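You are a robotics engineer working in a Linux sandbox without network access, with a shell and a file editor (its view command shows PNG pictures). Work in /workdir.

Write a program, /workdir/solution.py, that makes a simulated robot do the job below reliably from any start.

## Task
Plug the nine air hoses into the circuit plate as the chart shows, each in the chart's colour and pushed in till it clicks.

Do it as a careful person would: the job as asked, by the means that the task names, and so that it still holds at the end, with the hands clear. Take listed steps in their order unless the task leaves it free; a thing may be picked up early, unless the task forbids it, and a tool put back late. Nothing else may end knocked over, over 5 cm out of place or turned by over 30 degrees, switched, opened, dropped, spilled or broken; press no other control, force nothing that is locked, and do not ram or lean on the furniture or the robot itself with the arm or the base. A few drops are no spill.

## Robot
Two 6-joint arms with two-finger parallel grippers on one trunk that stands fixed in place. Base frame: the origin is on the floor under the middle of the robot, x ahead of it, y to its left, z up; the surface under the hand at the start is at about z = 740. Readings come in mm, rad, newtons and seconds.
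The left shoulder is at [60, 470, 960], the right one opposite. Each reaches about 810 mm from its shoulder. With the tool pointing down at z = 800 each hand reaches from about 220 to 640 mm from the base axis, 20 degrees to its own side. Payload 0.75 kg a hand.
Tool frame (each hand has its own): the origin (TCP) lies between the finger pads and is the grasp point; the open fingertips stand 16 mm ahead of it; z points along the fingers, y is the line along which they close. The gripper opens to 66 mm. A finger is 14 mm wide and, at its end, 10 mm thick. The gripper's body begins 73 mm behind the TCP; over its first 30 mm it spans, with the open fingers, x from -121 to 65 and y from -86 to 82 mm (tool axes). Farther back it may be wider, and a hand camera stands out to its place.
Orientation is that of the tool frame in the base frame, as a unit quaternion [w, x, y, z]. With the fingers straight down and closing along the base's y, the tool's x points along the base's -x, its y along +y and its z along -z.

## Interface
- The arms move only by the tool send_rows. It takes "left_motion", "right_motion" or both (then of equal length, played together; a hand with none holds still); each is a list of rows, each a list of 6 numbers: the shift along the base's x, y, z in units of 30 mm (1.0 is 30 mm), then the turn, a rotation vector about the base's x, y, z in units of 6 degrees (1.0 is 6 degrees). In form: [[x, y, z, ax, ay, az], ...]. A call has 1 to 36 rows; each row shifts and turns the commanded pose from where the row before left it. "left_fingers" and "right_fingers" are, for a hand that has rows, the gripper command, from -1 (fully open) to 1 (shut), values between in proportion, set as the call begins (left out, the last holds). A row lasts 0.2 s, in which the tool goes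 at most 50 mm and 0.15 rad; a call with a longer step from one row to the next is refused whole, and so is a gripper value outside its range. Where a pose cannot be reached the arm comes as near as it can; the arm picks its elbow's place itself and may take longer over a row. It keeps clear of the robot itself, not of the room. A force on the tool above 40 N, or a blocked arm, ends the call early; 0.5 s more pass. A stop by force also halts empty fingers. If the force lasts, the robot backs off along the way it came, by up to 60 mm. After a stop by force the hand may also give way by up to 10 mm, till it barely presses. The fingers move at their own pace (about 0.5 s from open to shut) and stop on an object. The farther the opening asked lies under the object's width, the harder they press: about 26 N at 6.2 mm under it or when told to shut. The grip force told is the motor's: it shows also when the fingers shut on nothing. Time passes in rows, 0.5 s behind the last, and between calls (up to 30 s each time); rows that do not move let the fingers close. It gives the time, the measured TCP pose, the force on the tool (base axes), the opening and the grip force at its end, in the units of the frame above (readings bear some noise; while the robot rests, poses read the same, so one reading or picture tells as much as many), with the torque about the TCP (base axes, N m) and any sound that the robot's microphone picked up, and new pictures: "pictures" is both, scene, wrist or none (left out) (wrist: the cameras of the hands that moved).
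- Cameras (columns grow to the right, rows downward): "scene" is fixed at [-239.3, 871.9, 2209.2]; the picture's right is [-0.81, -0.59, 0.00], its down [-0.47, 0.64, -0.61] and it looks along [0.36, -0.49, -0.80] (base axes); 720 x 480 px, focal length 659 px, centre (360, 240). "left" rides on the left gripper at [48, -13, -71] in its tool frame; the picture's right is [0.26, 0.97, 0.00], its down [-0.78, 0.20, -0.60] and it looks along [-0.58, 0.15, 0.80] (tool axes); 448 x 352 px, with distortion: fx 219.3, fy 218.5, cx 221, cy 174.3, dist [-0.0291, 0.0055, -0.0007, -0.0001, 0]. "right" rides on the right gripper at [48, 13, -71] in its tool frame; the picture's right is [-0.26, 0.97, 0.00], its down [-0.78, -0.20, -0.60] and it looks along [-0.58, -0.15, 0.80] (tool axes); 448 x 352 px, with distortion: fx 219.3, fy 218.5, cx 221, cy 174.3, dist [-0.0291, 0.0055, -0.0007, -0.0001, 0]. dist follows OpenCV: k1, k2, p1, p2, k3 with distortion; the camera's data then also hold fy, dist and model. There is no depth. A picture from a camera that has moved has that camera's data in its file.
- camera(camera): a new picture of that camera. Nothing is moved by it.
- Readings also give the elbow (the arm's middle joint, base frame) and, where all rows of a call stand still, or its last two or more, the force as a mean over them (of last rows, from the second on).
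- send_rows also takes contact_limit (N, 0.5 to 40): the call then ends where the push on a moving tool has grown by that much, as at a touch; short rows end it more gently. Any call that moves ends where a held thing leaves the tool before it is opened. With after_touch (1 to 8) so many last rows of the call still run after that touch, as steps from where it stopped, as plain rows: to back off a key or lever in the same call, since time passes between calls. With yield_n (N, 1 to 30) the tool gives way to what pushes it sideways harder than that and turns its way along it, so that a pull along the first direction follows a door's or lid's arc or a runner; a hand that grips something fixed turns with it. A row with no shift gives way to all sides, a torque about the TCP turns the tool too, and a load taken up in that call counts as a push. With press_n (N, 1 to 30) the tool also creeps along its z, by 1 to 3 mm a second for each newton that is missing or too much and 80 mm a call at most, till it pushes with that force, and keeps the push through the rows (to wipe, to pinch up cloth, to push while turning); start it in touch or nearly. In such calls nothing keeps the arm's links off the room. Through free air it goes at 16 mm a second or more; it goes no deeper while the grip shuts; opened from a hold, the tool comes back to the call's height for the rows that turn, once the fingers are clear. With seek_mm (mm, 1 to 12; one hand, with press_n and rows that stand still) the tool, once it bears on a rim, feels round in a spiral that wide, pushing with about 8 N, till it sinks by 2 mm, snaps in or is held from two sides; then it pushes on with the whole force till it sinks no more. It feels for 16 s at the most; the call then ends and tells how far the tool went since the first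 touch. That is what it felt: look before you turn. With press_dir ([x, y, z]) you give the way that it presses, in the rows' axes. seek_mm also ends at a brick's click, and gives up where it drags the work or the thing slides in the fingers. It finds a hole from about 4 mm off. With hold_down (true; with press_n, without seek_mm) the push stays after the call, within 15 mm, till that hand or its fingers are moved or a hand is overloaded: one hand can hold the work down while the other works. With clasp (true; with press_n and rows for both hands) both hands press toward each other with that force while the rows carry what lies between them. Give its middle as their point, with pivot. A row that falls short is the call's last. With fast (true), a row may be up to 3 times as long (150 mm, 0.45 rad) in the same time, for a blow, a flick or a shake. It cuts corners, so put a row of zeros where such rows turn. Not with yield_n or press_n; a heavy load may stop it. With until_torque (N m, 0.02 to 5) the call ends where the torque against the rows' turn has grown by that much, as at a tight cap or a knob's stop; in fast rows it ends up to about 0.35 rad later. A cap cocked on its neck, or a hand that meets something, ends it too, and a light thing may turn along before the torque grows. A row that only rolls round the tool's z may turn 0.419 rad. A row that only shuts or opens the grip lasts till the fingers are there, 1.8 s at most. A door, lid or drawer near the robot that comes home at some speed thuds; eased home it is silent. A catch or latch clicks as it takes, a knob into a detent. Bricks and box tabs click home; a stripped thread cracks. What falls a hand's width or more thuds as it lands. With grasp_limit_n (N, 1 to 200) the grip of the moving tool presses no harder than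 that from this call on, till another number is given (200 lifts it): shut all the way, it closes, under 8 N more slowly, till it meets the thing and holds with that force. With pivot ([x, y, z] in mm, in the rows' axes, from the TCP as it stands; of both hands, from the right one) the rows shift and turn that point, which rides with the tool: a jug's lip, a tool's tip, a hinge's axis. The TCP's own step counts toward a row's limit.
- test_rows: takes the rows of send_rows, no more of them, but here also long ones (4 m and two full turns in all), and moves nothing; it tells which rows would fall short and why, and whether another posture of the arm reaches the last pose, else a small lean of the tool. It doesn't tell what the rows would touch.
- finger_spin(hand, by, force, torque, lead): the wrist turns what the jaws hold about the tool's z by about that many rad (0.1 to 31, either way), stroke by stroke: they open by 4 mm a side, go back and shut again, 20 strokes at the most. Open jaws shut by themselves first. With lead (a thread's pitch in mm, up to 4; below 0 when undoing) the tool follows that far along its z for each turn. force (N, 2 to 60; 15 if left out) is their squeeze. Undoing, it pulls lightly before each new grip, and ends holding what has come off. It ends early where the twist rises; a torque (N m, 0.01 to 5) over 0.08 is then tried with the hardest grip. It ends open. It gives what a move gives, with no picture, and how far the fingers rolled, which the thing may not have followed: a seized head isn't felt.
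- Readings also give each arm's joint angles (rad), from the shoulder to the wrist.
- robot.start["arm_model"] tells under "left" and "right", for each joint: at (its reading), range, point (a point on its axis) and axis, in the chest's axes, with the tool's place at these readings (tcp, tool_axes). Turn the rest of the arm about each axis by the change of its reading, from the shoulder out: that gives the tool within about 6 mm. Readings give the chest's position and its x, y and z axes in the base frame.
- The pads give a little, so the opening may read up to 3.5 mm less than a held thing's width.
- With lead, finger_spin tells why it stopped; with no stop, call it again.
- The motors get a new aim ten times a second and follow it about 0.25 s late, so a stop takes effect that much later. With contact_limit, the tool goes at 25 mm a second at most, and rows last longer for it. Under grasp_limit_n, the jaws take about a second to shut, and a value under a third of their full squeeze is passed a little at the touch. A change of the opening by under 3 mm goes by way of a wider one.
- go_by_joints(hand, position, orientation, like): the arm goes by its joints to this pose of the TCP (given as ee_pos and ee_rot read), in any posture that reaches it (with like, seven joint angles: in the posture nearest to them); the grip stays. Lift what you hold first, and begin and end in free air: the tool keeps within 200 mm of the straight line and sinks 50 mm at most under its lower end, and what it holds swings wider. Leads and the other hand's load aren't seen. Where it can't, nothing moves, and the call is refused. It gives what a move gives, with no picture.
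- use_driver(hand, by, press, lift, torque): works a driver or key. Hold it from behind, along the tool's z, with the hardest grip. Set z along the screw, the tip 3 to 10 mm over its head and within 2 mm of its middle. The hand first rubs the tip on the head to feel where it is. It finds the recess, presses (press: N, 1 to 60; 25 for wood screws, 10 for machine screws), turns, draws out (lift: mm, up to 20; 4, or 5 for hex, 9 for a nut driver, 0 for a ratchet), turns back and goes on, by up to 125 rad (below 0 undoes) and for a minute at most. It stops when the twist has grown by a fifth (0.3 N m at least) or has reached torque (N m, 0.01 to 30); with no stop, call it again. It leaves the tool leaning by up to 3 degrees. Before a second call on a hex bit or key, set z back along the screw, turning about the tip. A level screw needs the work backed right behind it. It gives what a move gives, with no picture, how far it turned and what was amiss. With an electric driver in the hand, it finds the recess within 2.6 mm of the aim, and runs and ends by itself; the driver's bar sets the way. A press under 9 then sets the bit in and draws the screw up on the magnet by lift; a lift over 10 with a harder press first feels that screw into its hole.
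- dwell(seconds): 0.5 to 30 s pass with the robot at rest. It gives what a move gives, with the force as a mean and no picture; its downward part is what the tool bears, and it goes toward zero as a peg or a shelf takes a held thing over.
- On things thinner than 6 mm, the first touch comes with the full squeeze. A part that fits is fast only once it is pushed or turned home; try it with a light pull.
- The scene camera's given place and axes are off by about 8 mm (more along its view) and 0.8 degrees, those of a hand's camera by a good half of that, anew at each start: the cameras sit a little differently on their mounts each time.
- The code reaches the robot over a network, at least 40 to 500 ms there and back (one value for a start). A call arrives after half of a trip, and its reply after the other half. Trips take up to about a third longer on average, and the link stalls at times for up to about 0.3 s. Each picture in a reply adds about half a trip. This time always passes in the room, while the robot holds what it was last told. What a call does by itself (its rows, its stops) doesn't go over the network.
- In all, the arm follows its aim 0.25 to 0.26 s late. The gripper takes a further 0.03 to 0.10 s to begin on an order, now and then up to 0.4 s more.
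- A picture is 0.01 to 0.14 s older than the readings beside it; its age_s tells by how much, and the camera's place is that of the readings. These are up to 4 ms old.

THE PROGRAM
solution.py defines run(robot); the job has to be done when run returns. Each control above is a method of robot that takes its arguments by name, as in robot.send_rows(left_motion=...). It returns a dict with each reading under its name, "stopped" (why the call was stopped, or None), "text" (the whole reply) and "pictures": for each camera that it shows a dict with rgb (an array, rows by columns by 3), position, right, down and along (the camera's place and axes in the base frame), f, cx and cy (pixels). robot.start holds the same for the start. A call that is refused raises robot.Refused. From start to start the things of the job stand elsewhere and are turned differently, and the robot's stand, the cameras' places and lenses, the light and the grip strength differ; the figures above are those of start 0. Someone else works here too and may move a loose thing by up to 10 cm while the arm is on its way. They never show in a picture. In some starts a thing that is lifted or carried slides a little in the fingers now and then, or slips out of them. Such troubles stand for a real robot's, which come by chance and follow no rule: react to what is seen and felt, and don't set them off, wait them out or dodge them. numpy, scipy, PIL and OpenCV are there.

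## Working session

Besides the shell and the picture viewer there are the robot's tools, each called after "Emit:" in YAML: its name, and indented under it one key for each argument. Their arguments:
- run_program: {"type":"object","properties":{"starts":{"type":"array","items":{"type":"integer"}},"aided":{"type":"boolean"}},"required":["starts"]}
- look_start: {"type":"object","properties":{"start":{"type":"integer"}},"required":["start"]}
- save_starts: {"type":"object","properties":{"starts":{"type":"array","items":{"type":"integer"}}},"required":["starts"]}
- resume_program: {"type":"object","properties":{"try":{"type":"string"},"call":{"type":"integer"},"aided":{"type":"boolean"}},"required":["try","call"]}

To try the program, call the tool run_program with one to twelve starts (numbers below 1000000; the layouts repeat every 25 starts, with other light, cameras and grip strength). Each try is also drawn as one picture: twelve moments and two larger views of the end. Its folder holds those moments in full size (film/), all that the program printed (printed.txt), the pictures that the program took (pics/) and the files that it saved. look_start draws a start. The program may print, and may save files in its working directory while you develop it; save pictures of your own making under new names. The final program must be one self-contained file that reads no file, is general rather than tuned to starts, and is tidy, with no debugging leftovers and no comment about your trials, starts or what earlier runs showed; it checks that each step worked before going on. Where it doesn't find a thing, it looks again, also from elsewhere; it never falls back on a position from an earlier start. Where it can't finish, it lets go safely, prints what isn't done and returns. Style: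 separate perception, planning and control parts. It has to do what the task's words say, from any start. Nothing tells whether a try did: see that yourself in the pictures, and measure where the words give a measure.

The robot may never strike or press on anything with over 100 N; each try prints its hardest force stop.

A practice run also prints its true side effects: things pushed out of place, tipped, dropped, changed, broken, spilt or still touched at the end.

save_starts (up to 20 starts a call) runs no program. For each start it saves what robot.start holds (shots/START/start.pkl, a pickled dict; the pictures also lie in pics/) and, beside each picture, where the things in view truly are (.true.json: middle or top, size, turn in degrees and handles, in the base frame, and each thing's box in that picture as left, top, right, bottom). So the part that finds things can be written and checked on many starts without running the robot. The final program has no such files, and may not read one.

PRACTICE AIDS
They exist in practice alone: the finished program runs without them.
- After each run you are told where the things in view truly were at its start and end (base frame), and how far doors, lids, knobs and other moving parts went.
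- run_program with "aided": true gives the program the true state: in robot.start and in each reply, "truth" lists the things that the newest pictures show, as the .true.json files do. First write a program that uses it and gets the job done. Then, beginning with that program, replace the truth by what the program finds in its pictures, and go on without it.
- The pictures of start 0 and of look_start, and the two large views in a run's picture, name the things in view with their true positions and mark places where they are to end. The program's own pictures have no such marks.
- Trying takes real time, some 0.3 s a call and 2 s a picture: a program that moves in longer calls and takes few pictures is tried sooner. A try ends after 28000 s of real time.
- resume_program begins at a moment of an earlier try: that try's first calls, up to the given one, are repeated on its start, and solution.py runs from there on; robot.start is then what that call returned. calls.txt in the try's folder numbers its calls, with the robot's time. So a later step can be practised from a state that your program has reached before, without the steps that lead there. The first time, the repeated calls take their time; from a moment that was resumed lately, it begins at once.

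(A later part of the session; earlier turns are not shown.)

```bash
cd /workdir; cat src/f_job.py
```

```text
# =============================================================================
# Control: the skills
# =============================================================================

# Views of the plate for the left hand (mirrored for the right): place from the plate's origin, azimuth and tilt.
PLATE_VIEWS = [((-30, 90, 108), -20, 0), ((-10, 60, 98), -55, 10), ((0, 60, 68), -80, 45),
               ((-30, 30, 68), -15, 45), ((20, 150, 108), -95, 10)]
# Where to look for hoses on the table, from the plate's origin, for the left hand (mirrored for the right).
TABLE_VIEWS = [(-30, 345), (150, 345), (-60, 460), (130, 460), (-80, 250), (260, 330),
               (60, 260), (40, 420), (250, 480), (-110, 370)]
# Where each hand looks when it checks the plugs, from the plate's origin.
REVIEW_VIEWS = {'left': [(-30, 90), (100, 120)], 'right': [(-20, -20), (50, -130), (110, 10)]}


class Skills:
    """What the two hands can do with a hose. Every skill checks its result and raises Trouble if it fails."""

    def __init__(self, rig):
        self.rig = rig
        self.seated = set()                             # ports that have their plug
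        self.grips = {hand: None for hand in HANDS}     # the plug that a hand holds, in its tool frame
        self.colour, self.ports = None, ()              # of the hose in hand
        self.setbacks = []
        self.dropped_at = None                          # where the hose in hand has left the fingers
        self.sighted = {}                               # for each colour, where plugs of it were last seen
        self.random = np.random.default_rng(0)

    @property
    def scene(self):
        return Scene(self.rig.calibration.plate(), self.seated, self.setbacks)

    def begin(self, colour, ports):
        self.colour, self.ports, self.setbacks, self.dropped_at = colour, ports, [], None

    def setback(self, hand, message):
        """Remember the pose at which a step has failed, and return the Trouble to raise."""
        self.setbacks.append((hand, self.rig.pose(hand)))
        return Trouble(message)

    @contextmanager
    def planned(self, postures):
        """Should the enclosed step fail, its hands' planned postures count as setbacks too."""
        try:
            yield
        except Trouble:
            self.setbacks += [(hand, forward(hand, q)) for hand, q in postures.items()]
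            raise

    def holders(self):
        """The hands that hold the hose, going by their openings."""
        for hand, grip in self.grips.items():
            if grip and self.rig.width(hand) < 1.2:
                self.grips[hand], self.dropped_at = None, self.rig.pose(hand).p
            elif grip and self.rig.width(hand) < 5 and not by_the_neck(grip):
                self.grips[hand] = NECK_GRIP
        return [hand for hand in HANDS if self.grips[hand]]

    def require_hold(self, *hands):
        if not set(hands) <= set(self.holders()):
            raise Trouble('the hose has slipped out of the fingers')

    def anchors(self):
        """The ports in which the hose in hand is seated."""
        return [name for name in self.ports if name in self.seated]

    def rivals(self):
        """For each other unfinished hose of the colour in hand, the ports in which it is seated."""
        return [self.seated.intersection(ports) for colour, *ports in CHART
                if colour == self.colour and tuple(ports) != self.ports and not self.seated.issuperset(ports)]

    # ---- moving about ----

    def move(self, paths, speed, openings=None):
        """Follow paths; hands that meet something go back the way they came."""
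        mishap = self.rig.follow(paths, speed, openings)
        if mishap:
            troubles = [self.setback(hand, f'a move has failed: {mishap}') for hand in paths]
            if 'left the tool' not in mishap:
                self.rig.follow(stretches(paths, self.rig.progress(paths), 0), 60.0)
            raise troubles[0]

    def travel(self, goals, speed=160.0, openings=None):
        """Take hands to one of their goal postures, clear of the scene and without stretching the hose."""
        rig, scene, grips = self.rig, self.scene, {hand: self.grips[hand] for hand in self.holders()}
        widths = {hand: HOLDING if hand in grips else max(rig.openings[hand], (openings or {}).get(hand, 0))
                  for hand in HANDS}
        paths = route(scene, {hand: rig.posture(hand) for hand in HANDS}, goals, widths,
                      hose_load(scene, self.colour, grips, self.anchors()))
        self.move(paths, min(speed, 120.0) if set(grips) & set(goals) else speed, openings)
        for hand in rig.adrift & set(goals):
            rig.go_by_joints(hand, paths[hand][-1])

    def glide(self, goals, speed=80.0):
        """Take hands to poses along straight lines."""
        self.move({hand: straight_path(hand, self.rig.posture(hand), goal) for hand, goal in goals.items()}, speed)

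    def rest(self, *hands):
        self.travel({hand: rest_postures(self.scene, hand) for hand in hands}, 200.0)

    def withdraw(self, hand):
        """Draw the empty fingers back and go out of the way."""
        self.glide({hand: way_back(self.scene, hand, self.rig.pose(hand), self.rig.openings[hand])})
        self.rest(hand)

    def regroup(self):
        """After a failed step, take empty hands out of the way and raise the others off the plate."""
        rig = self.rig
        rig.wait(1.0)
        holders = self.holders()
        for hand in HANDS:
            if hand not in holders and norm(rig.pose(hand).p - forward(hand, rest_postures(self.scene, hand)[0]).p) > 30:
                rig.fingers(hand, max(rig.openings[hand], RELEASE_OPENING))
                self.withdraw(hand)
        rise = TABLE_Z + PORT_HEIGHT + 70 - min((rig.pose(hand).p[2] for hand in holders), default=np.inf)
        if rise > 5:
            self.glide({hand: rig.pose(hand).shifted(rise * UP) for hand in holders}, 60.0)
        for hand in holders:
            self.inspect_grip(hand)

    # ---- looking ----

    def survey(self, hand):
        """Find the plate and calibrate an arm on its ports."""
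        calibration, good = self.rig.calibration, 0
        for count, (place, azimuth, tilt) in enumerate(PLATE_VIEWS * 4):
            offset = np.multiply(place, [1, SIDE[hand], 1]) + (count >= 5) * self.random.uniform([-60, -60, 0], 60)
            pose = Pose(calibration.plate().p + offset, leaning(np.radians(azimuth) * SIDE[hand], np.radians(tilt)))
            self.travel({hand: postures_near(hand, pose)}, 200.0)
            picture = self.rig.look(hand)
            good += calibration.search(picture) if good < 2 else len(calibration.learn(picture, 8)) >= 3
            if good == len(PLATE_VIEWS):
                calibration.refit()
                return self.rest(hand)
        raise Trouble(f'the {hand} camera does not find the plate')

    def look_down(self, place, distance):
        """A picture of a place on the table, by the hand on that side."""
        hand = 'left' if place[1] > self.scene.plate.p[1] else 'right'
        self.travel({hand: viewing_postures(hand, np.r_[place[:2], TABLE_Z], distance)}, 200.0, {hand: FULL_OPENING})
        return self.rig.look(hand)

    def find_hose(self):
        """Look over the table, first where the colour was last seen, for plugs: those seen, and the easiest pick."""
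        scene, lead, length = self.scene, self.sighted.get(self.colour), HOSE_LENGTH[self.colour]
        views = [np.r_[scene.plate.p[:2] + [x, y * side], TABLE_Z] for x, y in TABLE_VIEWS for side in (-1, 1)]
        if lead is not None:
            views = [lead] + sorted(views, key=lambda view: norm(view - lead))
        anchors = [scene.port(name) for ports in self.rivals() for name in ports]
        seen, options, visited = [], [], []
        while views and len(visited) < 30 and cheapest(options)[0] >= 15 * min(len(options), 8):
            view = views.pop(0)
            if not on_bench(scene, view) or any(norm(view - other) < 50 for other in visited):
                continue
            visited.append(view)
            picture = self.look_down(view, 235)
            plugs = {colour: [plug for plug in lying_plugs(picture, colour) if on_bench(scene, plug.centre)]
                     for colour in TINTS}
            for colour in plugs:
                places = [plug.centre for plug in plugs[colour] if not plug.doubtful]
                if places:
                    self.sighted[colour] = np.mean(places, axis=0)
            free = [plug for plug in plugs[self.colour] if all(norm(plug.tail - anchor) > length for anchor in anchors)]
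            seen += free
            options.append(plan_pick(scene, free, sum(plugs.values(), [])))
            views = [np.r_[plug.point(along)[:2], TABLE_Z] for plug in free for along in (0, -length - 40)] + views
        return seen, cheapest(options)

    def find_pinch(self, plug):
        """Look along the hose of a lying plug for the easiest place to pinch it."""
        picture = self.look_down(plug.point(-0.5 * HOSE_LENGTH[self.colour]), 280)
        self.rest(picture.hand)
        return plan_pinch(self.scene.in_detail(), hose_stretches(picture, self.colour, plug))

    def find_loose(self, centre, reaching):
        """Look round a place for a plug of the hose in hand, however it lies, that is in no port."""
        rig, scene, options = self.rig, self.scene.in_detail(), []
        for count, place in enumerate([centre] + places_round(centre, [110], [0])[::2], 1):
            hand = 'left' if place[1] > 0 else 'right'
            self.travel({hand: viewing_postures(hand, place, 260)}, 200.0, {hand: FULL_OPENING})
            pictures = [rig.look(hand)]
            self.travel({hand: [shifted_posture(hand, rig.posture(hand), 70 * SIDE[hand] * rig.pose(hand).R[:, 1])]})
            pictures.append(rig.look(hand))
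            self.rest(hand)
            for plug in loose_plugs(pictures, self.colour, scene.seated_plugs()):
                distance, height = norm(plug.centre - centre), plug.centre[2] - TABLE_Z
                foreign = self.anchors() and (height < 13 and self.rivals() or distance > HOSE_LENGTH[self.colour] + 45)
                note('loose', P(plug), plug.doubtful, foreign)
                if on_bench(scene, plug.centre) and not foreign:
                    cost, option = plan_retrieval(scene, plug, reaching)
                    note('cost', cost)
                    options.append((cost + 0.1 * distance + 40 * (height < 22), option))
            if cheapest(options)[0] < 25 + 15 * count:
                break
        return chosen(cheapest([option for option in options if option[0] < 250]), f'take the loose {self.colour} hose')

    def review(self):
        """Look over the plate; a port that is seen to be empty counts as not done."""
        colours = {name: colour for colour, *ports in CHART for name in ports}
        for hand, views in REVIEW_VIEWS.items():
            for view in views:
                scene = self.scene
                self.travel({hand: viewing_postures(hand, scene.plate.to_world([*view, 0]), 260)}, 200.0, {hand: FULL_OPENING})
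                picture = self.rig.look(hand)
                self.seated -= {name for name in self.seated if find_port(picture, scene.port(name), 3) is not None
                                and not shows_barrel(picture, colours[name], seated_plug(scene.port(name)))}
            self.rest(hand)

    def sight_lying(self, hand, expected):
        """A closer look at a plug that has been seen on the table."""
        plugs = lying_plugs(self.rig.look(hand), self.colour)
        distance, plug = cheapest([(norm(plug.centre - expected.centre), plug) for plug in plugs])
        if distance < 20 and plug.doubtful and plug.axis @ expected.axis < 0:
            plug = plug.reversed()
        if distance > 20 or plug.axis @ expected.axis < 0.8:
            raise Trouble('the plug is not where it was')
        return plug

    def sight_hanging(self, hand, expected):
        """The free plug of the hose that the other hand holds; it may still be swinging."""
        tolerance = min(28 + 4 * len(self.setbacks), 70) if self.anchors() else 70
        for _ in range(3):
            self.require_hold(OTHER[hand])
            plug = hanging_plug(self.rig.look(hand), self.colour, expected, tolerance, self.scene.seated_plugs())
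            note('hanging', plug and P(plug))
            if plug:
                return plug
            self.rig.wait(1.5)
        raise self.setback(hand, 'the hanging plug is not in view')

    def inspect_grip(self, hand, picture=None):
        """Measure anew how the plug sits in the fingers."""
        if not by_the_neck(self.grips[hand]):
            picture = picture or self.rig.look(hand)
            self.grips[hand] = held_plug(picture, self.colour, self.rig.pose(hand), self.grips[hand])
        return self.grips[hand]

    # ---- taking hold and letting go ----

    def close(self, hand, plug):
        """Shut the fingers on a plug or on its hose's neck."""
        grip = plug.carried(self.rig.pose(hand).inverse())
        self.rig.fingers(hand, 0)
        narrowest, widest = (1.2, 10) if by_the_neck(grip) else (9.5, 16)
        if not narrowest < self.rig.width(hand) < widest:
            raise self.setback(hand, 'the fingers have missed the plug')
        self.grips[hand] = grip
        self.inspect_grip(hand)

    def lower(self, hand, goal, height):
        """Bring the fingers down to a height over their goal, unless they meet something."""
        rig = self.rig
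        if not postures(hand, goal):
            raise Trouble('the hose lies out of reach')
        if rig.pose(hand).p[2] > goal.p[2] + height + 20:
            self.glide({hand: goal.shifted(height * UP)}, 60.0)
        else:
            rig.settle(hand, goal.shifted(height * UP), 1.5, 2)
        if rig.force(hand)[2] > 12 and rig.pose(hand).p[2] > goal.p[2] + height + 3:
            raise Trouble('something is in the way of the fingers')

    def pick(self, plug, hand, grip, q):
        """Pick a hose off the table by one end and lift it till it hangs."""
        rig = self.rig
        if rig.pose(OTHER[hand]).p[2] < 1000:
            self.rest(OTHER[hand])
        with self.planned({hand: q}):
            self.travel({hand: [shifted_posture(hand, q, 50 * UP)]}, openings={hand: PICK_OPENING})
            for height in (14, 5):
                plug = self.sight_lying(hand, plug)
                goal = pose_around(plug, grip, heading(-plug.axis))
                self.lower(hand, goal, height)
            rig.settle(hand, goal, 1.2, 2)
            self.close(hand, plug)
        self.glide({hand: goal.shifted(70 * UP - 25 * plug.axis)})
        self.lift(hand)

    def lift(self, hand):
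        self.travel({hand: [lifted_posture(hand, self.rig.posture(hand), HOSE_LENGTH[self.colour])]})
        self.require_hold(hand)

    def pull_clear(self, hand, q):
        """Pinch a hose whose plugs cannot be picked where they lie, and drag it towards the open table."""
< truncated lines 285-296 >
..._go(hand)

    def retrieve(self, centre, reaching):
        """Take hold again of a hose that has come to rest near a place on the plate."""
        rig = self.rig
        plug, hand, grip, q = self.find_loose(centre, reaching)
        note('retrieve', P(plug), hand, P(grip), q)
        azimuth = heading(forward(hand, q).R[:, 1]) - np.pi / 2
        with self.planned({hand: q}):
            self.travel({hand: [posture_near(hand, stand_off(forward(hand, q), (70, 0)), q)]}, openings={hand: PICK_OPENING})
            for back in (30, 8):
                self.glide({hand: stand_off(pose_around(plug, grip, azimuth), (back, 0))}, 50.0)
                plug = fit_plug([rig.look(hand)], self.colour, plug, near_prior(plug, 2.5, 0.06), 10)
                note('refit', P(plug))
                if plug.quality < 0.3:
                    raise Trouble('the plug is not where it was')
            rig.settle(hand, pose_around(plug, grip, azimuth), 1.5, 3)
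            self.close(hand, plug)
        self.glide({hand: rig.pose(hand).shifted(60 * UP + 0.15 * (centre - plug.centre))}, 50.0)
        if not self.anchors():
            self.lift(hand)

    def hand_over(self, handover):
        """Let the free plug hang where planned and take hold of it with the other hand."""
        rig, holder, taker, grip = self.rig, handover.holder, handover.taker, handover.grip

        def goal():
            return pose_around(grasp_target(plug, grip), grip, handover.azimuth)

        def sight(expected):
            return expected if self.anchors() and by_the_neck(grip) else self.sight_hanging(taker, expected)

        with self.planned({holder: handover.holding, taker: handover.taking}):
            self.travel({holder: [handover.holding]})
            plug = self.grips[holder].carried(rig.pose(holder)) if self.anchors() else Plug(handover.place, -UP)
            self.travel({taker: [posture_near(taker, stand_off(goal(), STAND_OFFS[0]), handover.taking)]},
                        openings={taker: FULL_OPENING})
            plug = sight(plug)
            if not self.anchors() and not handover.suits(goal()):
                note('SHIFT', handover.place - plug.centre)
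                self.glide({holder: rig.pose(holder).shifted(handover.place - plug.centre)}, 30.0)
                plug = sight(Plug(handover.place, plug.axis))
            for stage, calm in zip(STAND_OFFS[1:], (12, 6)):
                for _ in range(4):
                    self.glide({taker: stand_off(goal(), stage)})
                    before, plug = plug, sight(plug)
                    if norm(plug.centre - before.centre) < calm:
                        break
                    rig.wait(1.0)
            rig.settle(taker, goal(), 1.5, 3)
            self.close(taker, grasp_target(plug, grip))
        if not self.anchors():
            self.glide({holder: rig.pose(holder).shifted(-45 * UP)})

    def let_go(self, hand, opening=RELEASE_OPENING):
        self.rig.fingers(hand, opening)
        self.grips[hand] = None
        self.withdraw(hand)

    def pass_on(self, hand, site):
        """With both hands on the hose, leave it hanging from the other one."""
        holder = OTHER[hand]
        handover = chosen(plan_handover(self.scene, self.colour, holder, self.grips[holder], self.grips[hand], site),
                          'pass the hose on')
        self.travel({hand: [handover.taking], holder: [shifted_posture(holder, handover.holding, -40 * UP)]})
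        self.require_hold(holder)
        self.let_go(hand, FULL_OPENING)

    def put_down(self):
        """Let go of the hose in hand; one that is in no port is laid on the table beside the plate."""
        holders = self.holders()
        for hand in holders[1:]:
            self.let_go(hand)
        if holders and not self.anchors():
            hand = holders[0]
            plug = Plug(np.r_[self.scene.plate.p[:2] + [-40, 300 * SIDE[hand]], TABLE_Z + 30], [-1, 0, 0])
            pose = pose_around(plug, AIR_GRIP, 0)
            self.travel({hand: postures_near(hand, pose.shifted([80, 0, HOSE_LENGTH[self.colour]]))})
            self.glide({hand: pose})
        for hand in holders[:1]:
            self.let_go(hand)

    # ---- plugging in ----

    def bring_first(self, hand, ports):
        """Bring a hand's plug over the first port, and the other end near it."""
        other = OTHER[hand]
        way, waiting = chosen(plan_first_plug(self.scene, self.colour, hand, ports, self.grips), f'reach {ports[0]}')
        self.travel({hand: [way.over(100)], other: [shifted_posture(other, waiting, 55 * UP)]})
        self.require_hold(hand, other)
        self.glide({hand: forward(hand, way.over(45)), other: forward(other, waiting)})
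        return way

    def bring_second(self, hand, name):
        way = chosen(cheapest(ways_to(self.scene, hand, name, self.grips[hand])), f'reach {name}')
        self.travel({hand: [way.over(90)]}, 90.0)
        return way

    def tip(self, hand):
        return self.rig.pose(hand).to_world(self.grips[hand].tip)

    def plug_in(self, way):
        """Guide the plug to its port by the camera, feel for the hole and push till it clicks."""
        rig, hand, port, search = self.rig, way.hand, way.port, HoleSearch(way.azimuth)

        def aim(height):
            return pose_around(plug_over(port + search.best(), height), self.grips[hand], way.azimuth)

        for attempt in range(9):
            if attempt % 3 == 0:
                self.glide({hand: aim(18)}, 60.0)
                self.require_hold(hand)
                picture = rig.look(hand)
                fit = fit_for_plugging(self.inspect_grip(hand, picture))
                port, _ = rig.calibration.port_as_seen(picture, way.name, self.seated)
                note('held', P(self.grips[hand]), 'port', _, port - way.port)
                if not fit:
                    raise Trouble('the plug has shifted in the fingers')
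            for height in (9, 4, 4):
                if rig.nudge(hand, rig.pose(hand).step_to(aim(height)))['stopped']:
                    raise self.setback(hand, f'the way to {way.name} is blocked')
                if height < 9 and norm((aim(height).p - rig.pose(hand).p)[:2]) < 1.3:
                    break
            note('above', (self.tip(hand) - port) @ about_z(way.azimuth), 'for', search.best() @ about_z(way.azimuth))
            rig.heard('snap')
            rig.exert(hand, aim(-1.5).p - rig.pose(hand).p, [-2 * UP])
            landing = self.tip(hand) - port
            note('landing', landing @ about_z(way.azimuth))
            if self.seat(hand, port):
                note('SEATED', way.name, hand, attempt, landing @ about_z(way.azimuth), (self.tip(hand) - port) @ about_z(way.azimuth))
                self.seated.add(way.name)
                rig.exert(hand, 0 * UP, [0 * UP])
                return
            search.missed(landing)
        raise self.setback(hand, f'the plug does not click into {way.name}')

    def seat(self, hand, port):
        """Push the plug home, or else draw it out again. True if the port has taken it."""
        for fresh_grip in (False, True):
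            if fresh_grip:
                self.rig.exert(hand, 0 * UP, [0 * UP])
                self.rig.fingers(hand, RELEASE_OPENING)
                self.rig.fingers(hand, 0)
            if self.push_home(hand, port):
                return True
            if self.draw_out(hand, port):
                return False
        raise self.setback(hand, 'the plug is stuck in its port without a click')

    def work(self, hand, shift, force, stuck):
        """Push or pull a plug along its pin; a stuck one is rocked to all sides meanwhile."""
        ahead, aside, _ = about_z(heading(self.rig.pose(hand).R[:, 2])).T
        sways = [-ahead, ahead, -aside, aside] if stuck else []
        self.rig.exert(hand, shift * UP, [force * UP + 6.0 * sway for sway in sways] + [force * UP])
        self.require_hold(hand)

    def push_home(self, hand, port):
        """Push ever harder while the pin sinks into the port. True at the click, False if it bears on the rim."""
        stuck = False
        for force in (5, 8, 11, 13, 15, 17, 17):
            before, rocked = self.tip(hand)[2], stuck
            self.work(hand, -2.0, -force, stuck)
            offset = self.tip(hand) - port
            note('push', force, offset)
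            if self.rig.heard('snap'):
                return True
            stuck = before - self.tip(hand)[2] < 0.7
            if rocked and stuck and offset[2] > -2.5 or offset[2] < -PIN_LENGTH - 4 or norm(offset[:2]) > 7:
                break
        return False

    def draw_out(self, hand, port):
        """Lift a plug that has not clicked clear of its port. False if the port holds it fast."""
        for force in (3, 6, 9, 12, 12):
            self.work(hand, 6.0 if force == 3 else 3.0, force, force > 6)
            if self.tip(hand)[2] > port[2] + 4:
                return True
        return False


# =============================================================================
# Control: the job
# =============================================================================

class Job:
    """Works through the chart, choosing each step from what the hands hold and which ports are done."""

    ROUNDS = 3
    STEPS_PER_HOSE = 24
    AWKWARD = 220               # the cost of a pick beyond which the hose is rather pulled clear first
    TROUBLES_PER_HOLD = 4       # after so many, a hose that is in no port is put down and taken afresh

    def __init__(self, robot):
        self.skills = Skills(Rig(robot))
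        self.roles = {}

    def run(self):
        if any(self.attempt(self.prepare) for _ in range(3)):
            for _ in range(self.ROUNDS):
                for colour, ports in self.unfinished():
                    self.connect(colour, ports)
                self.attempt(self.skills.review)
                if not self.unfinished():
                    break
        self.attempt(self.skills.regroup)
        for colour, ports in self.unfinished():
            print(f'Not done: the {colour} hose from {ports[0]} to {ports[1]}.')
        if not self.unfinished():
            print('All nine hoses are plugged in.')

    def unfinished(self):
        """The hoses still to do, those with one end in a port first."""
        hoses = [(colour, tuple(ports)) for colour, *ports in CHART if not self.skills.seated.issuperset(ports)]
        return sorted(hoses, key=lambda hose: self.skills.seated.isdisjoint(hose[1]))

    def attempt(self, action):
        try:
            action()
        except (Trouble, self.skills.rig.robot.Refused) as trouble:
            print(f'Setback: {trouble}')
            return False
        return True

    def prepare(self):
        skills = self.skills
        for hand in HANDS:
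            skills.rig.go_by_joints(hand, min(rest_postures(skills.scene, hand), key=strain))
        for hand in HANDS:
            skills.survey(hand)

    def connect(self, colour, ports):
        """Plug in one hose, or leave it safely."""
        skills, troubles = self.skills, 0
        skills.begin(colour, ports)
        for _ in range(self.STEPS_PER_HOSE):
            if not self.attempt(self.step):
                troubles += 1
                self.attempt(skills.regroup)
                if troubles % self.TROUBLES_PER_HOLD == 0 and not skills.anchors():
                    self.attempt(skills.put_down)
                    self.roles.pop(ports, None)
            if skills.seated.issuperset(ports) or troubles == 3 * self.TROUBLES_PER_HOLD:
                break
        if not self.attempt(skills.put_down):
            for hand in skills.holders():
                self.attempt(lambda: skills.let_go(hand))

    def step(self):
        """Do the next thing for the hose in hand."""
        skills = self.skills
        if skills.anchors():
            self.step_to_second_port()
        else:
            self.step_to_first_port()

    def step_to_first_port(self):
        skills = self.skills
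        colour, ports, scene, grips, holders = skills.colour, skills.ports, skills.scene, skills.grips, skills.holders()
        if ports not in self.roles:
            self.roles[ports] = chosen(plan_roles(scene, colour, ports), f'reach {ports[0]} and {ports[1]}')
        (first, name), (second, last) = self.roles[ports]
        site = (scene.port(name) + scene.port(last)) / 2
        wanted = {hand: AIR_GRIP if hand in (first, second) else NECK_GRIP for hand in HANDS}
        amiss = [hand for hand in holders
                 if not (by_the_neck(grips[hand]) if wanted[hand] is NECK_GRIP else fit_for_plugging(grips[hand]))]
        if not holders:
            self.fetch()
        elif len(holders) == 1:
            hand = holders[0]
            skills.hand_over(chosen(plan_handover(scene, colour, hand, grips[hand], wanted[OTHER[hand]], site), 'hand over'))
        elif amiss:
            skills.pass_on(amiss[0], site)
        else:
            skills.plug_in(skills.bring_first(first, (name, last)))
            skills.let_go(first)

    def step_to_second_port(self):
        skills = self.skills
        colour, scene, grips, holders = skills.colour, skills.scene, skills.grips, skills.holders()
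        anchor, = skills.anchors()
        name, = set(skills.ports) - {anchor}
        necks = [hand for hand in holders if by_the_neck(grips[hand])]
        ready = [hand for hand in holders if fit_for_plugging(grips[hand])]
        if not holders:
            skills.retrieve(scene.port(anchor), {hand: cheapest(ways_to(scene, hand, name, AIR_GRIP))[0] for hand in HANDS})
        elif len(holders) == 2:
            skills.let_go(OTHER[(ready or necks or holders)[0]])
        elif ready:
            skills.plug_in(skills.bring_second(ready[0], name))
            skills.let_go(ready[0])
        else:
            hand = holders[0]
            skills.hand_over(chosen(plan_anchored_handover(scene, colour, hand, grips[hand], anchor), 'change grips'))

    def fetch(self):
        """Get a hose in hand: one that has fallen on the plate, or else one from the table."""
        skills = self.skills
        middle, fallen = skills.scene.plate.to_world([40, 0, 0]), skills.dropped_at
        skills.dropped_at = None
        if fallen is not None and abs(fallen[1] - middle[1]) < 220:
            skills.retrieve(np.r_[fallen[:2], middle[2]], dict.fromkeys(HANDS, 0))
            return
        seen, pick = skills.find_hose()
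        if not seen:
            skills.retrieve(middle, dict.fromkeys(HANDS, 0))
            return
        if pick[0] > self.AWKWARD:
            cost, pinch = skills.find_pinch(max(seen, key=lambda plug: plug.quality - plug.doubtful))
            if self.AWKWARD + cost < pick[0]:
                skills.pull_clear(*pinch)
                return
        skills.pick(*chosen(pick, f'pick a {skills.colour} hose'))


def run(robot):
    Job(robot).run()
```

```bash
cd /workdir; cat src/d_plan.py | sed -n 1,330p
```

```text
# =============================================================================
# Planning: postures, obstacles and routes
# =============================================================================

FULL_OPENING = 66.0
PICK_OPENING = 28.0
PINCH_OPENING = 17.0
RELEASE_OPENING = 26.0
HOLDING = 2 * BARREL_RADIUS


class Trouble(Exception):
    """A step did not work out."""


def shortfall(value, wanted):
    return np.maximum(wanted - value, 0.0) ** 2


def cheapest(options, further=lambda option: 0.0):
    """The best of (cost, option) pairs; further(option) is a cost on top, worked out only where it matters."""
    best = (np.inf, None)
    for cost, option in sorted(options, key=lambda pair: pair[0]):
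        if cost > best[0] - 0.7:
            break
        best = min(best, (cost + further(option), option), key=lambda pair: pair[0])
    return best


def chosen(pair, purpose):
    if pair[1] is None:
        raise Trouble(f'no way found to {purpose}')
    return pair[1]


def strain(q, precise=False):
    """The cost of a posture near the arm's limits or folded up on itself; precise work also needs a bent wrist."""
    return (150 * shortfall(q[2], 0.7) + 400 * shortfall(2.5, q[2]) + 2000 * shortfall(JOINT_HIGH[1] - q[1], 0.17)
            + 0.3 * abs(q[3]) + 40 * np.sum(shortfall(2.4, np.abs(q[[3, 5]]))) + precise * 300 * shortfall(abs(q[4]), 0.3))


def postures_near(hand, pose):
    """The postures for a pose, drawn towards the shoulder as far as is needed to reach it easily."""
    homeward = unit(np.r_[(SHOULDER[hand] - pose.p)[:2], 0])
    for distance in range(0, 400, 10):
        options = [q for q in postures(hand, pose.shifted(homeward * distance)) if q[2] > 0.62]
        if options:
            return options
    raise Trouble(f'the {hand} arm cannot reach {pose.p.round()}')


def posture_near(hand, pose, like=None):
    return min(postures_near(hand, pose), key=lambda q: strain(q) if like is None else norm(q - like))


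def shifted_posture(hand, q, shift):
    """The posture like q that has the hand shifted, as far as the arm reaches."""
    return posture_near(hand, forward(hand, q).shifted(shift), q)


def straight_path(hand, start, goal, count=12):
    """Postures along the straight way from the posture `start` to the pose `goal`."""
    origin = forward(hand, start)
    step, path = origin.step_to(goal), [start]
    for share in np.arange(1, count + 1) / count:
        q = nearest_posture(hand, origin.moved(step * share), path[-1], 0.0)
        if q is None or np.abs(q - path[-1]).max() > 1.5:
            return [start, posture_near(hand, goal, start)]
        path.append(q)
    return path


def along(path, share):
    """The posture a share of the way along a list of postures."""
    place = share * (len(path) - 1)
    index = min(int(place), len(path) - 2)
    return path[index] + (place - index) * (path[index + 1] - path[index])


def stretches(paths, first, last):
    """The parts of some hands' paths between two shares of the way."""
    return {hand: [along(path, share) for share in np.linspace(first, last, 17)] for hand, path in paths.items()}


@lru_cache(None)
def hand_shape(hand, opening, padding=0.0):
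    """Boxes (middles and half sizes) that cover a hand, and points on their edges, in its tool frame."""
    camera = -13 * SIDE[hand]
    boxes = [[(-27, -86, -112), (22, 86, -76)], [(30, camera - 16, -98), (62, camera + 16, -72)],
             [(-121, -28, -140), (-60, 28, -105)], [(-60, -38, -235), (38, 38, -105)]]
    for sign in (1, -1):
        for half, thickness, back, front in ((7, 10, -6, FINGERTIP), (17, 16, -28, -6), (28, 27, -76, -28)):
            inner, outer = sorted((sign * opening / 2, sign * (opening / 2 + thickness)))
            boxes.append([(-half, inner, back), (half, outer, front)])
    middles, halves = np.mean(boxes, axis=1), np.diff(boxes, axis=1)[:, 0] / 2
    halves[:4] += padding
    edges = np.array([s for s in itertools.product((-1, 0, 1), repeat=3) if s.count(0) < 2])
    return middles, halves, (middles[:, None] + halves[:, None] * edges).reshape(-1, 3)


def gaps_to_hand(hand, pose, opening, points, padding=0.0):
    """Signed distances from points to a hand."""
    middles, halves, _ = hand_shape(hand, opening, padding)
    beyond = np.abs(np.ascontiguousarray(pose.to_local(points).T) - middles[..., None]) - halves[..., None]
    return (np.sqrt(np.square(np.maximum(beyond, 0)).sum(1)) + np.minimum(beyond.max(1), 0)).min(0)


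def hand_points(hand, pose, opening, padding=0.0):
    return pose.to_world(hand_shape(hand, opening, padding)[2])


def clash(poses, openings):
    """The cost of the hands coming near each other; their bodies need more room than their fingers."""
    if norm(poses['left'].p - poses['right'].p) > 450:
        return 0.0
    gap = min(gaps_to_hand(hand, poses[hand], openings[hand],
                           hand_points(other, poses[other], openings[other], 8), 8).min() for hand, other in OTHER.items())
    return 0.5 * shortfall(gap, 8)


def platform_gap(hand, pose, opening):
    """The distance between a hand and the robot's own platform."""
    if pose.p[0] > PLATFORM_EDGE[0] + 250 or pose.p[2] > PLATFORM_EDGE[2] + 180:
        return np.inf
    edge = PLATFORM_EDGE + np.outer(pose.p[1] + np.arange(-200, 201, 10), [0, 1, 0])
    beyond = (hand_points(hand, pose, opening) - PLATFORM_EDGE)[:, [0, 2]]
    return min(gaps_to_hand(hand, pose, opening, edge).min(), beyond.max(1).min())


def slack(length, plugs):
    """How much longer a hose is than the way between two plugs."""
    first, second = (plug.point(-BARREL_HALF - FERRULE_LENGTH - 15) for plug in plugs)
    return length - norm(first - second)


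def tautness(length, plugs):
    """The cost of stretching a hose between two plugs."""
    return 0.3 * shortfall(slack(length, plugs), 50)


def hose_room(plugs, length):
    """Points of the room that a hose takes between two upright plugs: its arch, leaning either way, and the eye in it."""
    first, second = (plug.tail for plug in plugs)
    t = np.linspace(0, 1, 13)[:, None]
    chord = first + (second - first) * t * t * (3 - 2 * t)
    rises = np.arange(20, 130, 5)[:, None, None] * (4 * t * (1 - t)) ** 0.7
    lengths = np.linalg.norm(np.diff(chord + rises * UP, axis=1), axis=2).sum(1)
    rise, aside = rises[np.argmin(np.abs(lengths - length))], 0.35 * unit(np.cross(second - first, UP))
    return np.vstack([(chord + rise * lean)[1:-1] for lean in (UP, 0.94 * UP + aside, 0.94 * UP - aside, 0.6 * UP)])


def entanglement(hand, pose, opening, hose):
    """The cost of a hand's nearness to the points of hoses."""
    return 0.01 * shortfall(gaps_to_hand(hand, pose, opening, hose), 15).sum() if len(hose) else 0.0


def plug_over(port, height):
    """An upright plug whose tip is `height` over a port's mouth."""
    return Plug(port + (height + PIN_LENGTH + BARREL_HALF) * UP, -UP)


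def seated_plug(port):
    return plug_over(port, -PIN_LENGTH)


class Scene:
    """What the hands have to keep clear of: table, wall, chart, plate and the hoses plugged so far."""

    def __init__(self, plate, seated=(), setbacks=(), boxes=PLATE_OUTLINE):
        self.plate = plate
        self.boxes = boxes
        self.seated = set(seated)
        self.setbacks = setbacks        # (hand, pose) at which a step has failed; the next plan differs
        self.plugs = np.array([self.port(name) + height * UP for name in seated for height in (8, 19, 29)])
        self.hoses = np.vstack([np.empty((0, 3))] + [self.hose(ports[0]) for _, *ports in CHART])

    def port(self, name):
        return self.plate.to_world(PORT_LAYOUT[PORT_NAMES.index(name)])

    def hose(self, name):
        """The room taken by the hose of a port, if both its ends are in."""
        colour, *ports = next(hose for hose in CHART if name in hose)
        if not self.seated.issuperset(ports):
            return np.empty((0, 3))
        return hose_room([seated_plug(self.port(port)) for port in ports], HOSE_LENGTH[colour])

    def with_ports(self, *names):
        return Scene(self.plate, self.seated.union(names), self.setbacks)

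    def seated_plugs(self):
        return [seated_plug(self.port(name)) for name in self.seated]

    def in_detail(self):
        return Scene(self.plate, self.seated, self.setbacks, PLATE_PARTS)

    def clearances(self, points):
        """How far points are over the table and the plate's fittings, and from the chart and the wall."""
        x, y, z = self.plate.to_local(points).T
        height = z + PORT_HEIGHT
        beyond = np.array([-x, x, -y, y, z]) - (self.boxes * [-1, 1, -1, 1, 1])[..., None]
        return np.array([height, beyond.max(1).min(0),
                         np.maximum((225 - x) * 0.87 + height * 0.5, np.abs(y) - 250), y + 555]).min(1)

    def crowding(self, hand, pose, opening):
        """The cost of a hand's nearness to all that."""
        cost = shortfall(self.clearances(hand_points(hand, pose, opening)), [-1, 4, 15, 5]) @ [2, 1, 0.5, 0.1]
        cost += 0.5 * shortfall(platform_gap(hand, pose, opening), 12)
        if len(self.plugs):
            cost += 0.5 * shortfall(gaps_to_hand(hand, pose, opening, self.plugs).reshape(-1, 3).min(1) - 7, 10).sum()
        cost += entanglement(hand, pose, opening, self.hoses)
        failures = sum(np.exp(-norm(pose.step_to(failed) / ([35] * 3 + [0.3] * 3)) ** 2)
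                       for failing, failed in self.setbacks if failing == hand)
        return float(cost + 6 * failures * (1 + failures))

    def obstruction(self, plug):
        """The cost of a carried plug's nearness to all that."""
        points = np.array([plug.tip, plug.centre])
        cost = shortfall(self.clearances(points)[1], 12)
        for others, weight in ((self.plugs, 0.3), (self.hoses, 0.03)):
            if len(others):
                cost += weight * shortfall(np.linalg.norm(others[:, None] - points, axis=2).min(), 22)
        return float(cost)


def route(scene, starts, goals, openings, load):
    """Lists of postures that take the hands to `goals`, which gives each moving hand postures to choose from.

    load(poses, openings) is the cost of the hose in hand.
    """
    def effort(paths):
        return sum(np.abs(np.diff(path, axis=0)).sum() + strain(path[-1]) for path in paths.values())

    def risk(paths):
        total = 0.0
        for share in np.linspace(0, 1, 20)[1:-1]:
            poses = {hand: forward(hand, along(paths[hand], share) if hand in paths else starts[hand]) for hand in HANDS}
            total += clash(poses, openings) + load(poses, openings) + sum(
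                scene.crowding(hand, poses[hand], openings[hand]) + 0.1 * shortfall(poses[hand].p[2], floors[hand])
                for hand in paths)
        return total / 4

    def detour(hand, path, rise, retreat, shares):
        start, goal = (forward(hand, q) for q in path)
        vias = []
        for share in shares:
            q = along(path, share)
            pose = forward(hand, q)
            place = start.p + share * (goal.p - start.p) + rise * UP + retreat * unit(SHOULDER[hand] - pose.p)
            try:
                vias.append(posture_near(hand, Pose(place, pose.R), q))
            except Trouble:
                vias.append(q)
        return [path[0], *vias, path[1]]

    floors = {hand: min(forward(hand, starts[hand]).p[2], forward(hand, goals[hand][0]).p[2]) - 5 for hand in goals}
    direct = [{hand: [starts[hand], q] for hand, q in zip(goals, choice)} for choice in itertools.product(*goals.values())]
    detours = [{hand: detour(hand, path, rise, retreat, shares) for hand, path in paths.items()}
               for paths in sorted(direct, key=effort)[:2] for shares in ((0.25, 0.75), (0.05, 0.95))
               for rise, retreat in ((0, 0), (50, 0), (110, 0), (0, 30), (50, 50))]
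    return cheapest([(effort(paths), paths) for paths in direct + detours], risk)[1]


# =============================================================================
# Planning: picking, handing over and plugging in
# =============================================================================

GRIP_ANGLE = np.radians(54)     # between the fingers and a held plug's pin
NECK = 40.0                     # how far behind a barrel's middle a helping hand holds the hose
HANDOVER_Z = 985.0              # of a hanging plug: over all plugged hoses
HANG_AHEAD = 72.0               # how far ahead of the holding hand the free plug hangs
# The stages in which a hand comes up to a hanging plug: how far back it is along its fingers, and on the level.
STAND_OFFS = ((90, 10), (18, 18), (0, 0))


def grip_at(centre, angle, ahead=0.0):
    """A plug as it sits between the fingers, in the tool's frame."""
    axis = np.array([np.sin(angle), 0, np.cos(angle)])
    return Plug(centre + ahead * axis, axis)


def grip_angle(grip):
    return float(np.arctan2(grip.axis[0], grip.axis[2]))


def table_grip(angle):
    """The grip on a lying plug that has the fingertips' lower corners on the table."""
    depth = FINGER_HALF * abs(np.cos(angle)) + FINGERTIP * np.sin(angle) - BARREL_RADIUS - 0.5
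    return grip_at([0, 0, depth / np.sin(angle)], angle)


def neck_grip(angle):
    return grip_at([0, 0, 5.0], angle, NECK)


AIR_GRIP = grip_at([1.5, 0, 9.5], GRIP_ANGLE)
NECK_GRIP = neck_grip(GRIP_ANGLE)


def by_the_neck(grip):
    return grip.centre @ grip.axis > 0.8 * NECK


def free_length(colour, *grips):
    """A hose's length; held by the neck, it is like a shorter one held by the plug."""
    return HOSE_LENGTH[colour] - (NECK - 6) * sum(by_the_neck(grip) for grip in grips)


def fit_for_plugging(grip):
    """Whether the fingers hold the barrel well, and they and the camera stay clear of the port."""
    foremost, deepest = np.array([[FINGER_HALF, 0, FINGERTIP], [-FINGER_HALF, 0, FINGERTIP]]) - grip.centre
    return (abs(grip_angle(grip) - GRIP_ANGLE + 0.02) < 0.2 and -2 < foremost @ grip.axis < BARREL_HALF - 1
            and np.cross(deepest, grip.axis)[1] > 2.5)


def pose_around(plug, grip, azimuth):
    """The tool's pose that has `plug` at `grip` in its frame, with the fingers closing across `azimuth`."""
    def frame(axis, across):
        across = unit(across - (across @ axis) * axis)
        return np.column_stack([across[[1, 2, 0]] * axis[[2, 0, 1]] - across[[2, 0, 1]] * axis[[1, 2, 0]], across, axis])

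    R = frame(plug.axis, about_z(azimuth)[:, 1]) @ frame(grip.axis, np.array([0, 1.0, 0])).T
    return Pose(plug.centre - R @ grip.centre, R)


def azimuths(hand, first, last, step):
    """Directions for a hand's fingers, given in degrees from straight ahead towards the other arm."""
    return -SIDE[hand] * np.radians(np.arange(first, last + 1, step))
```

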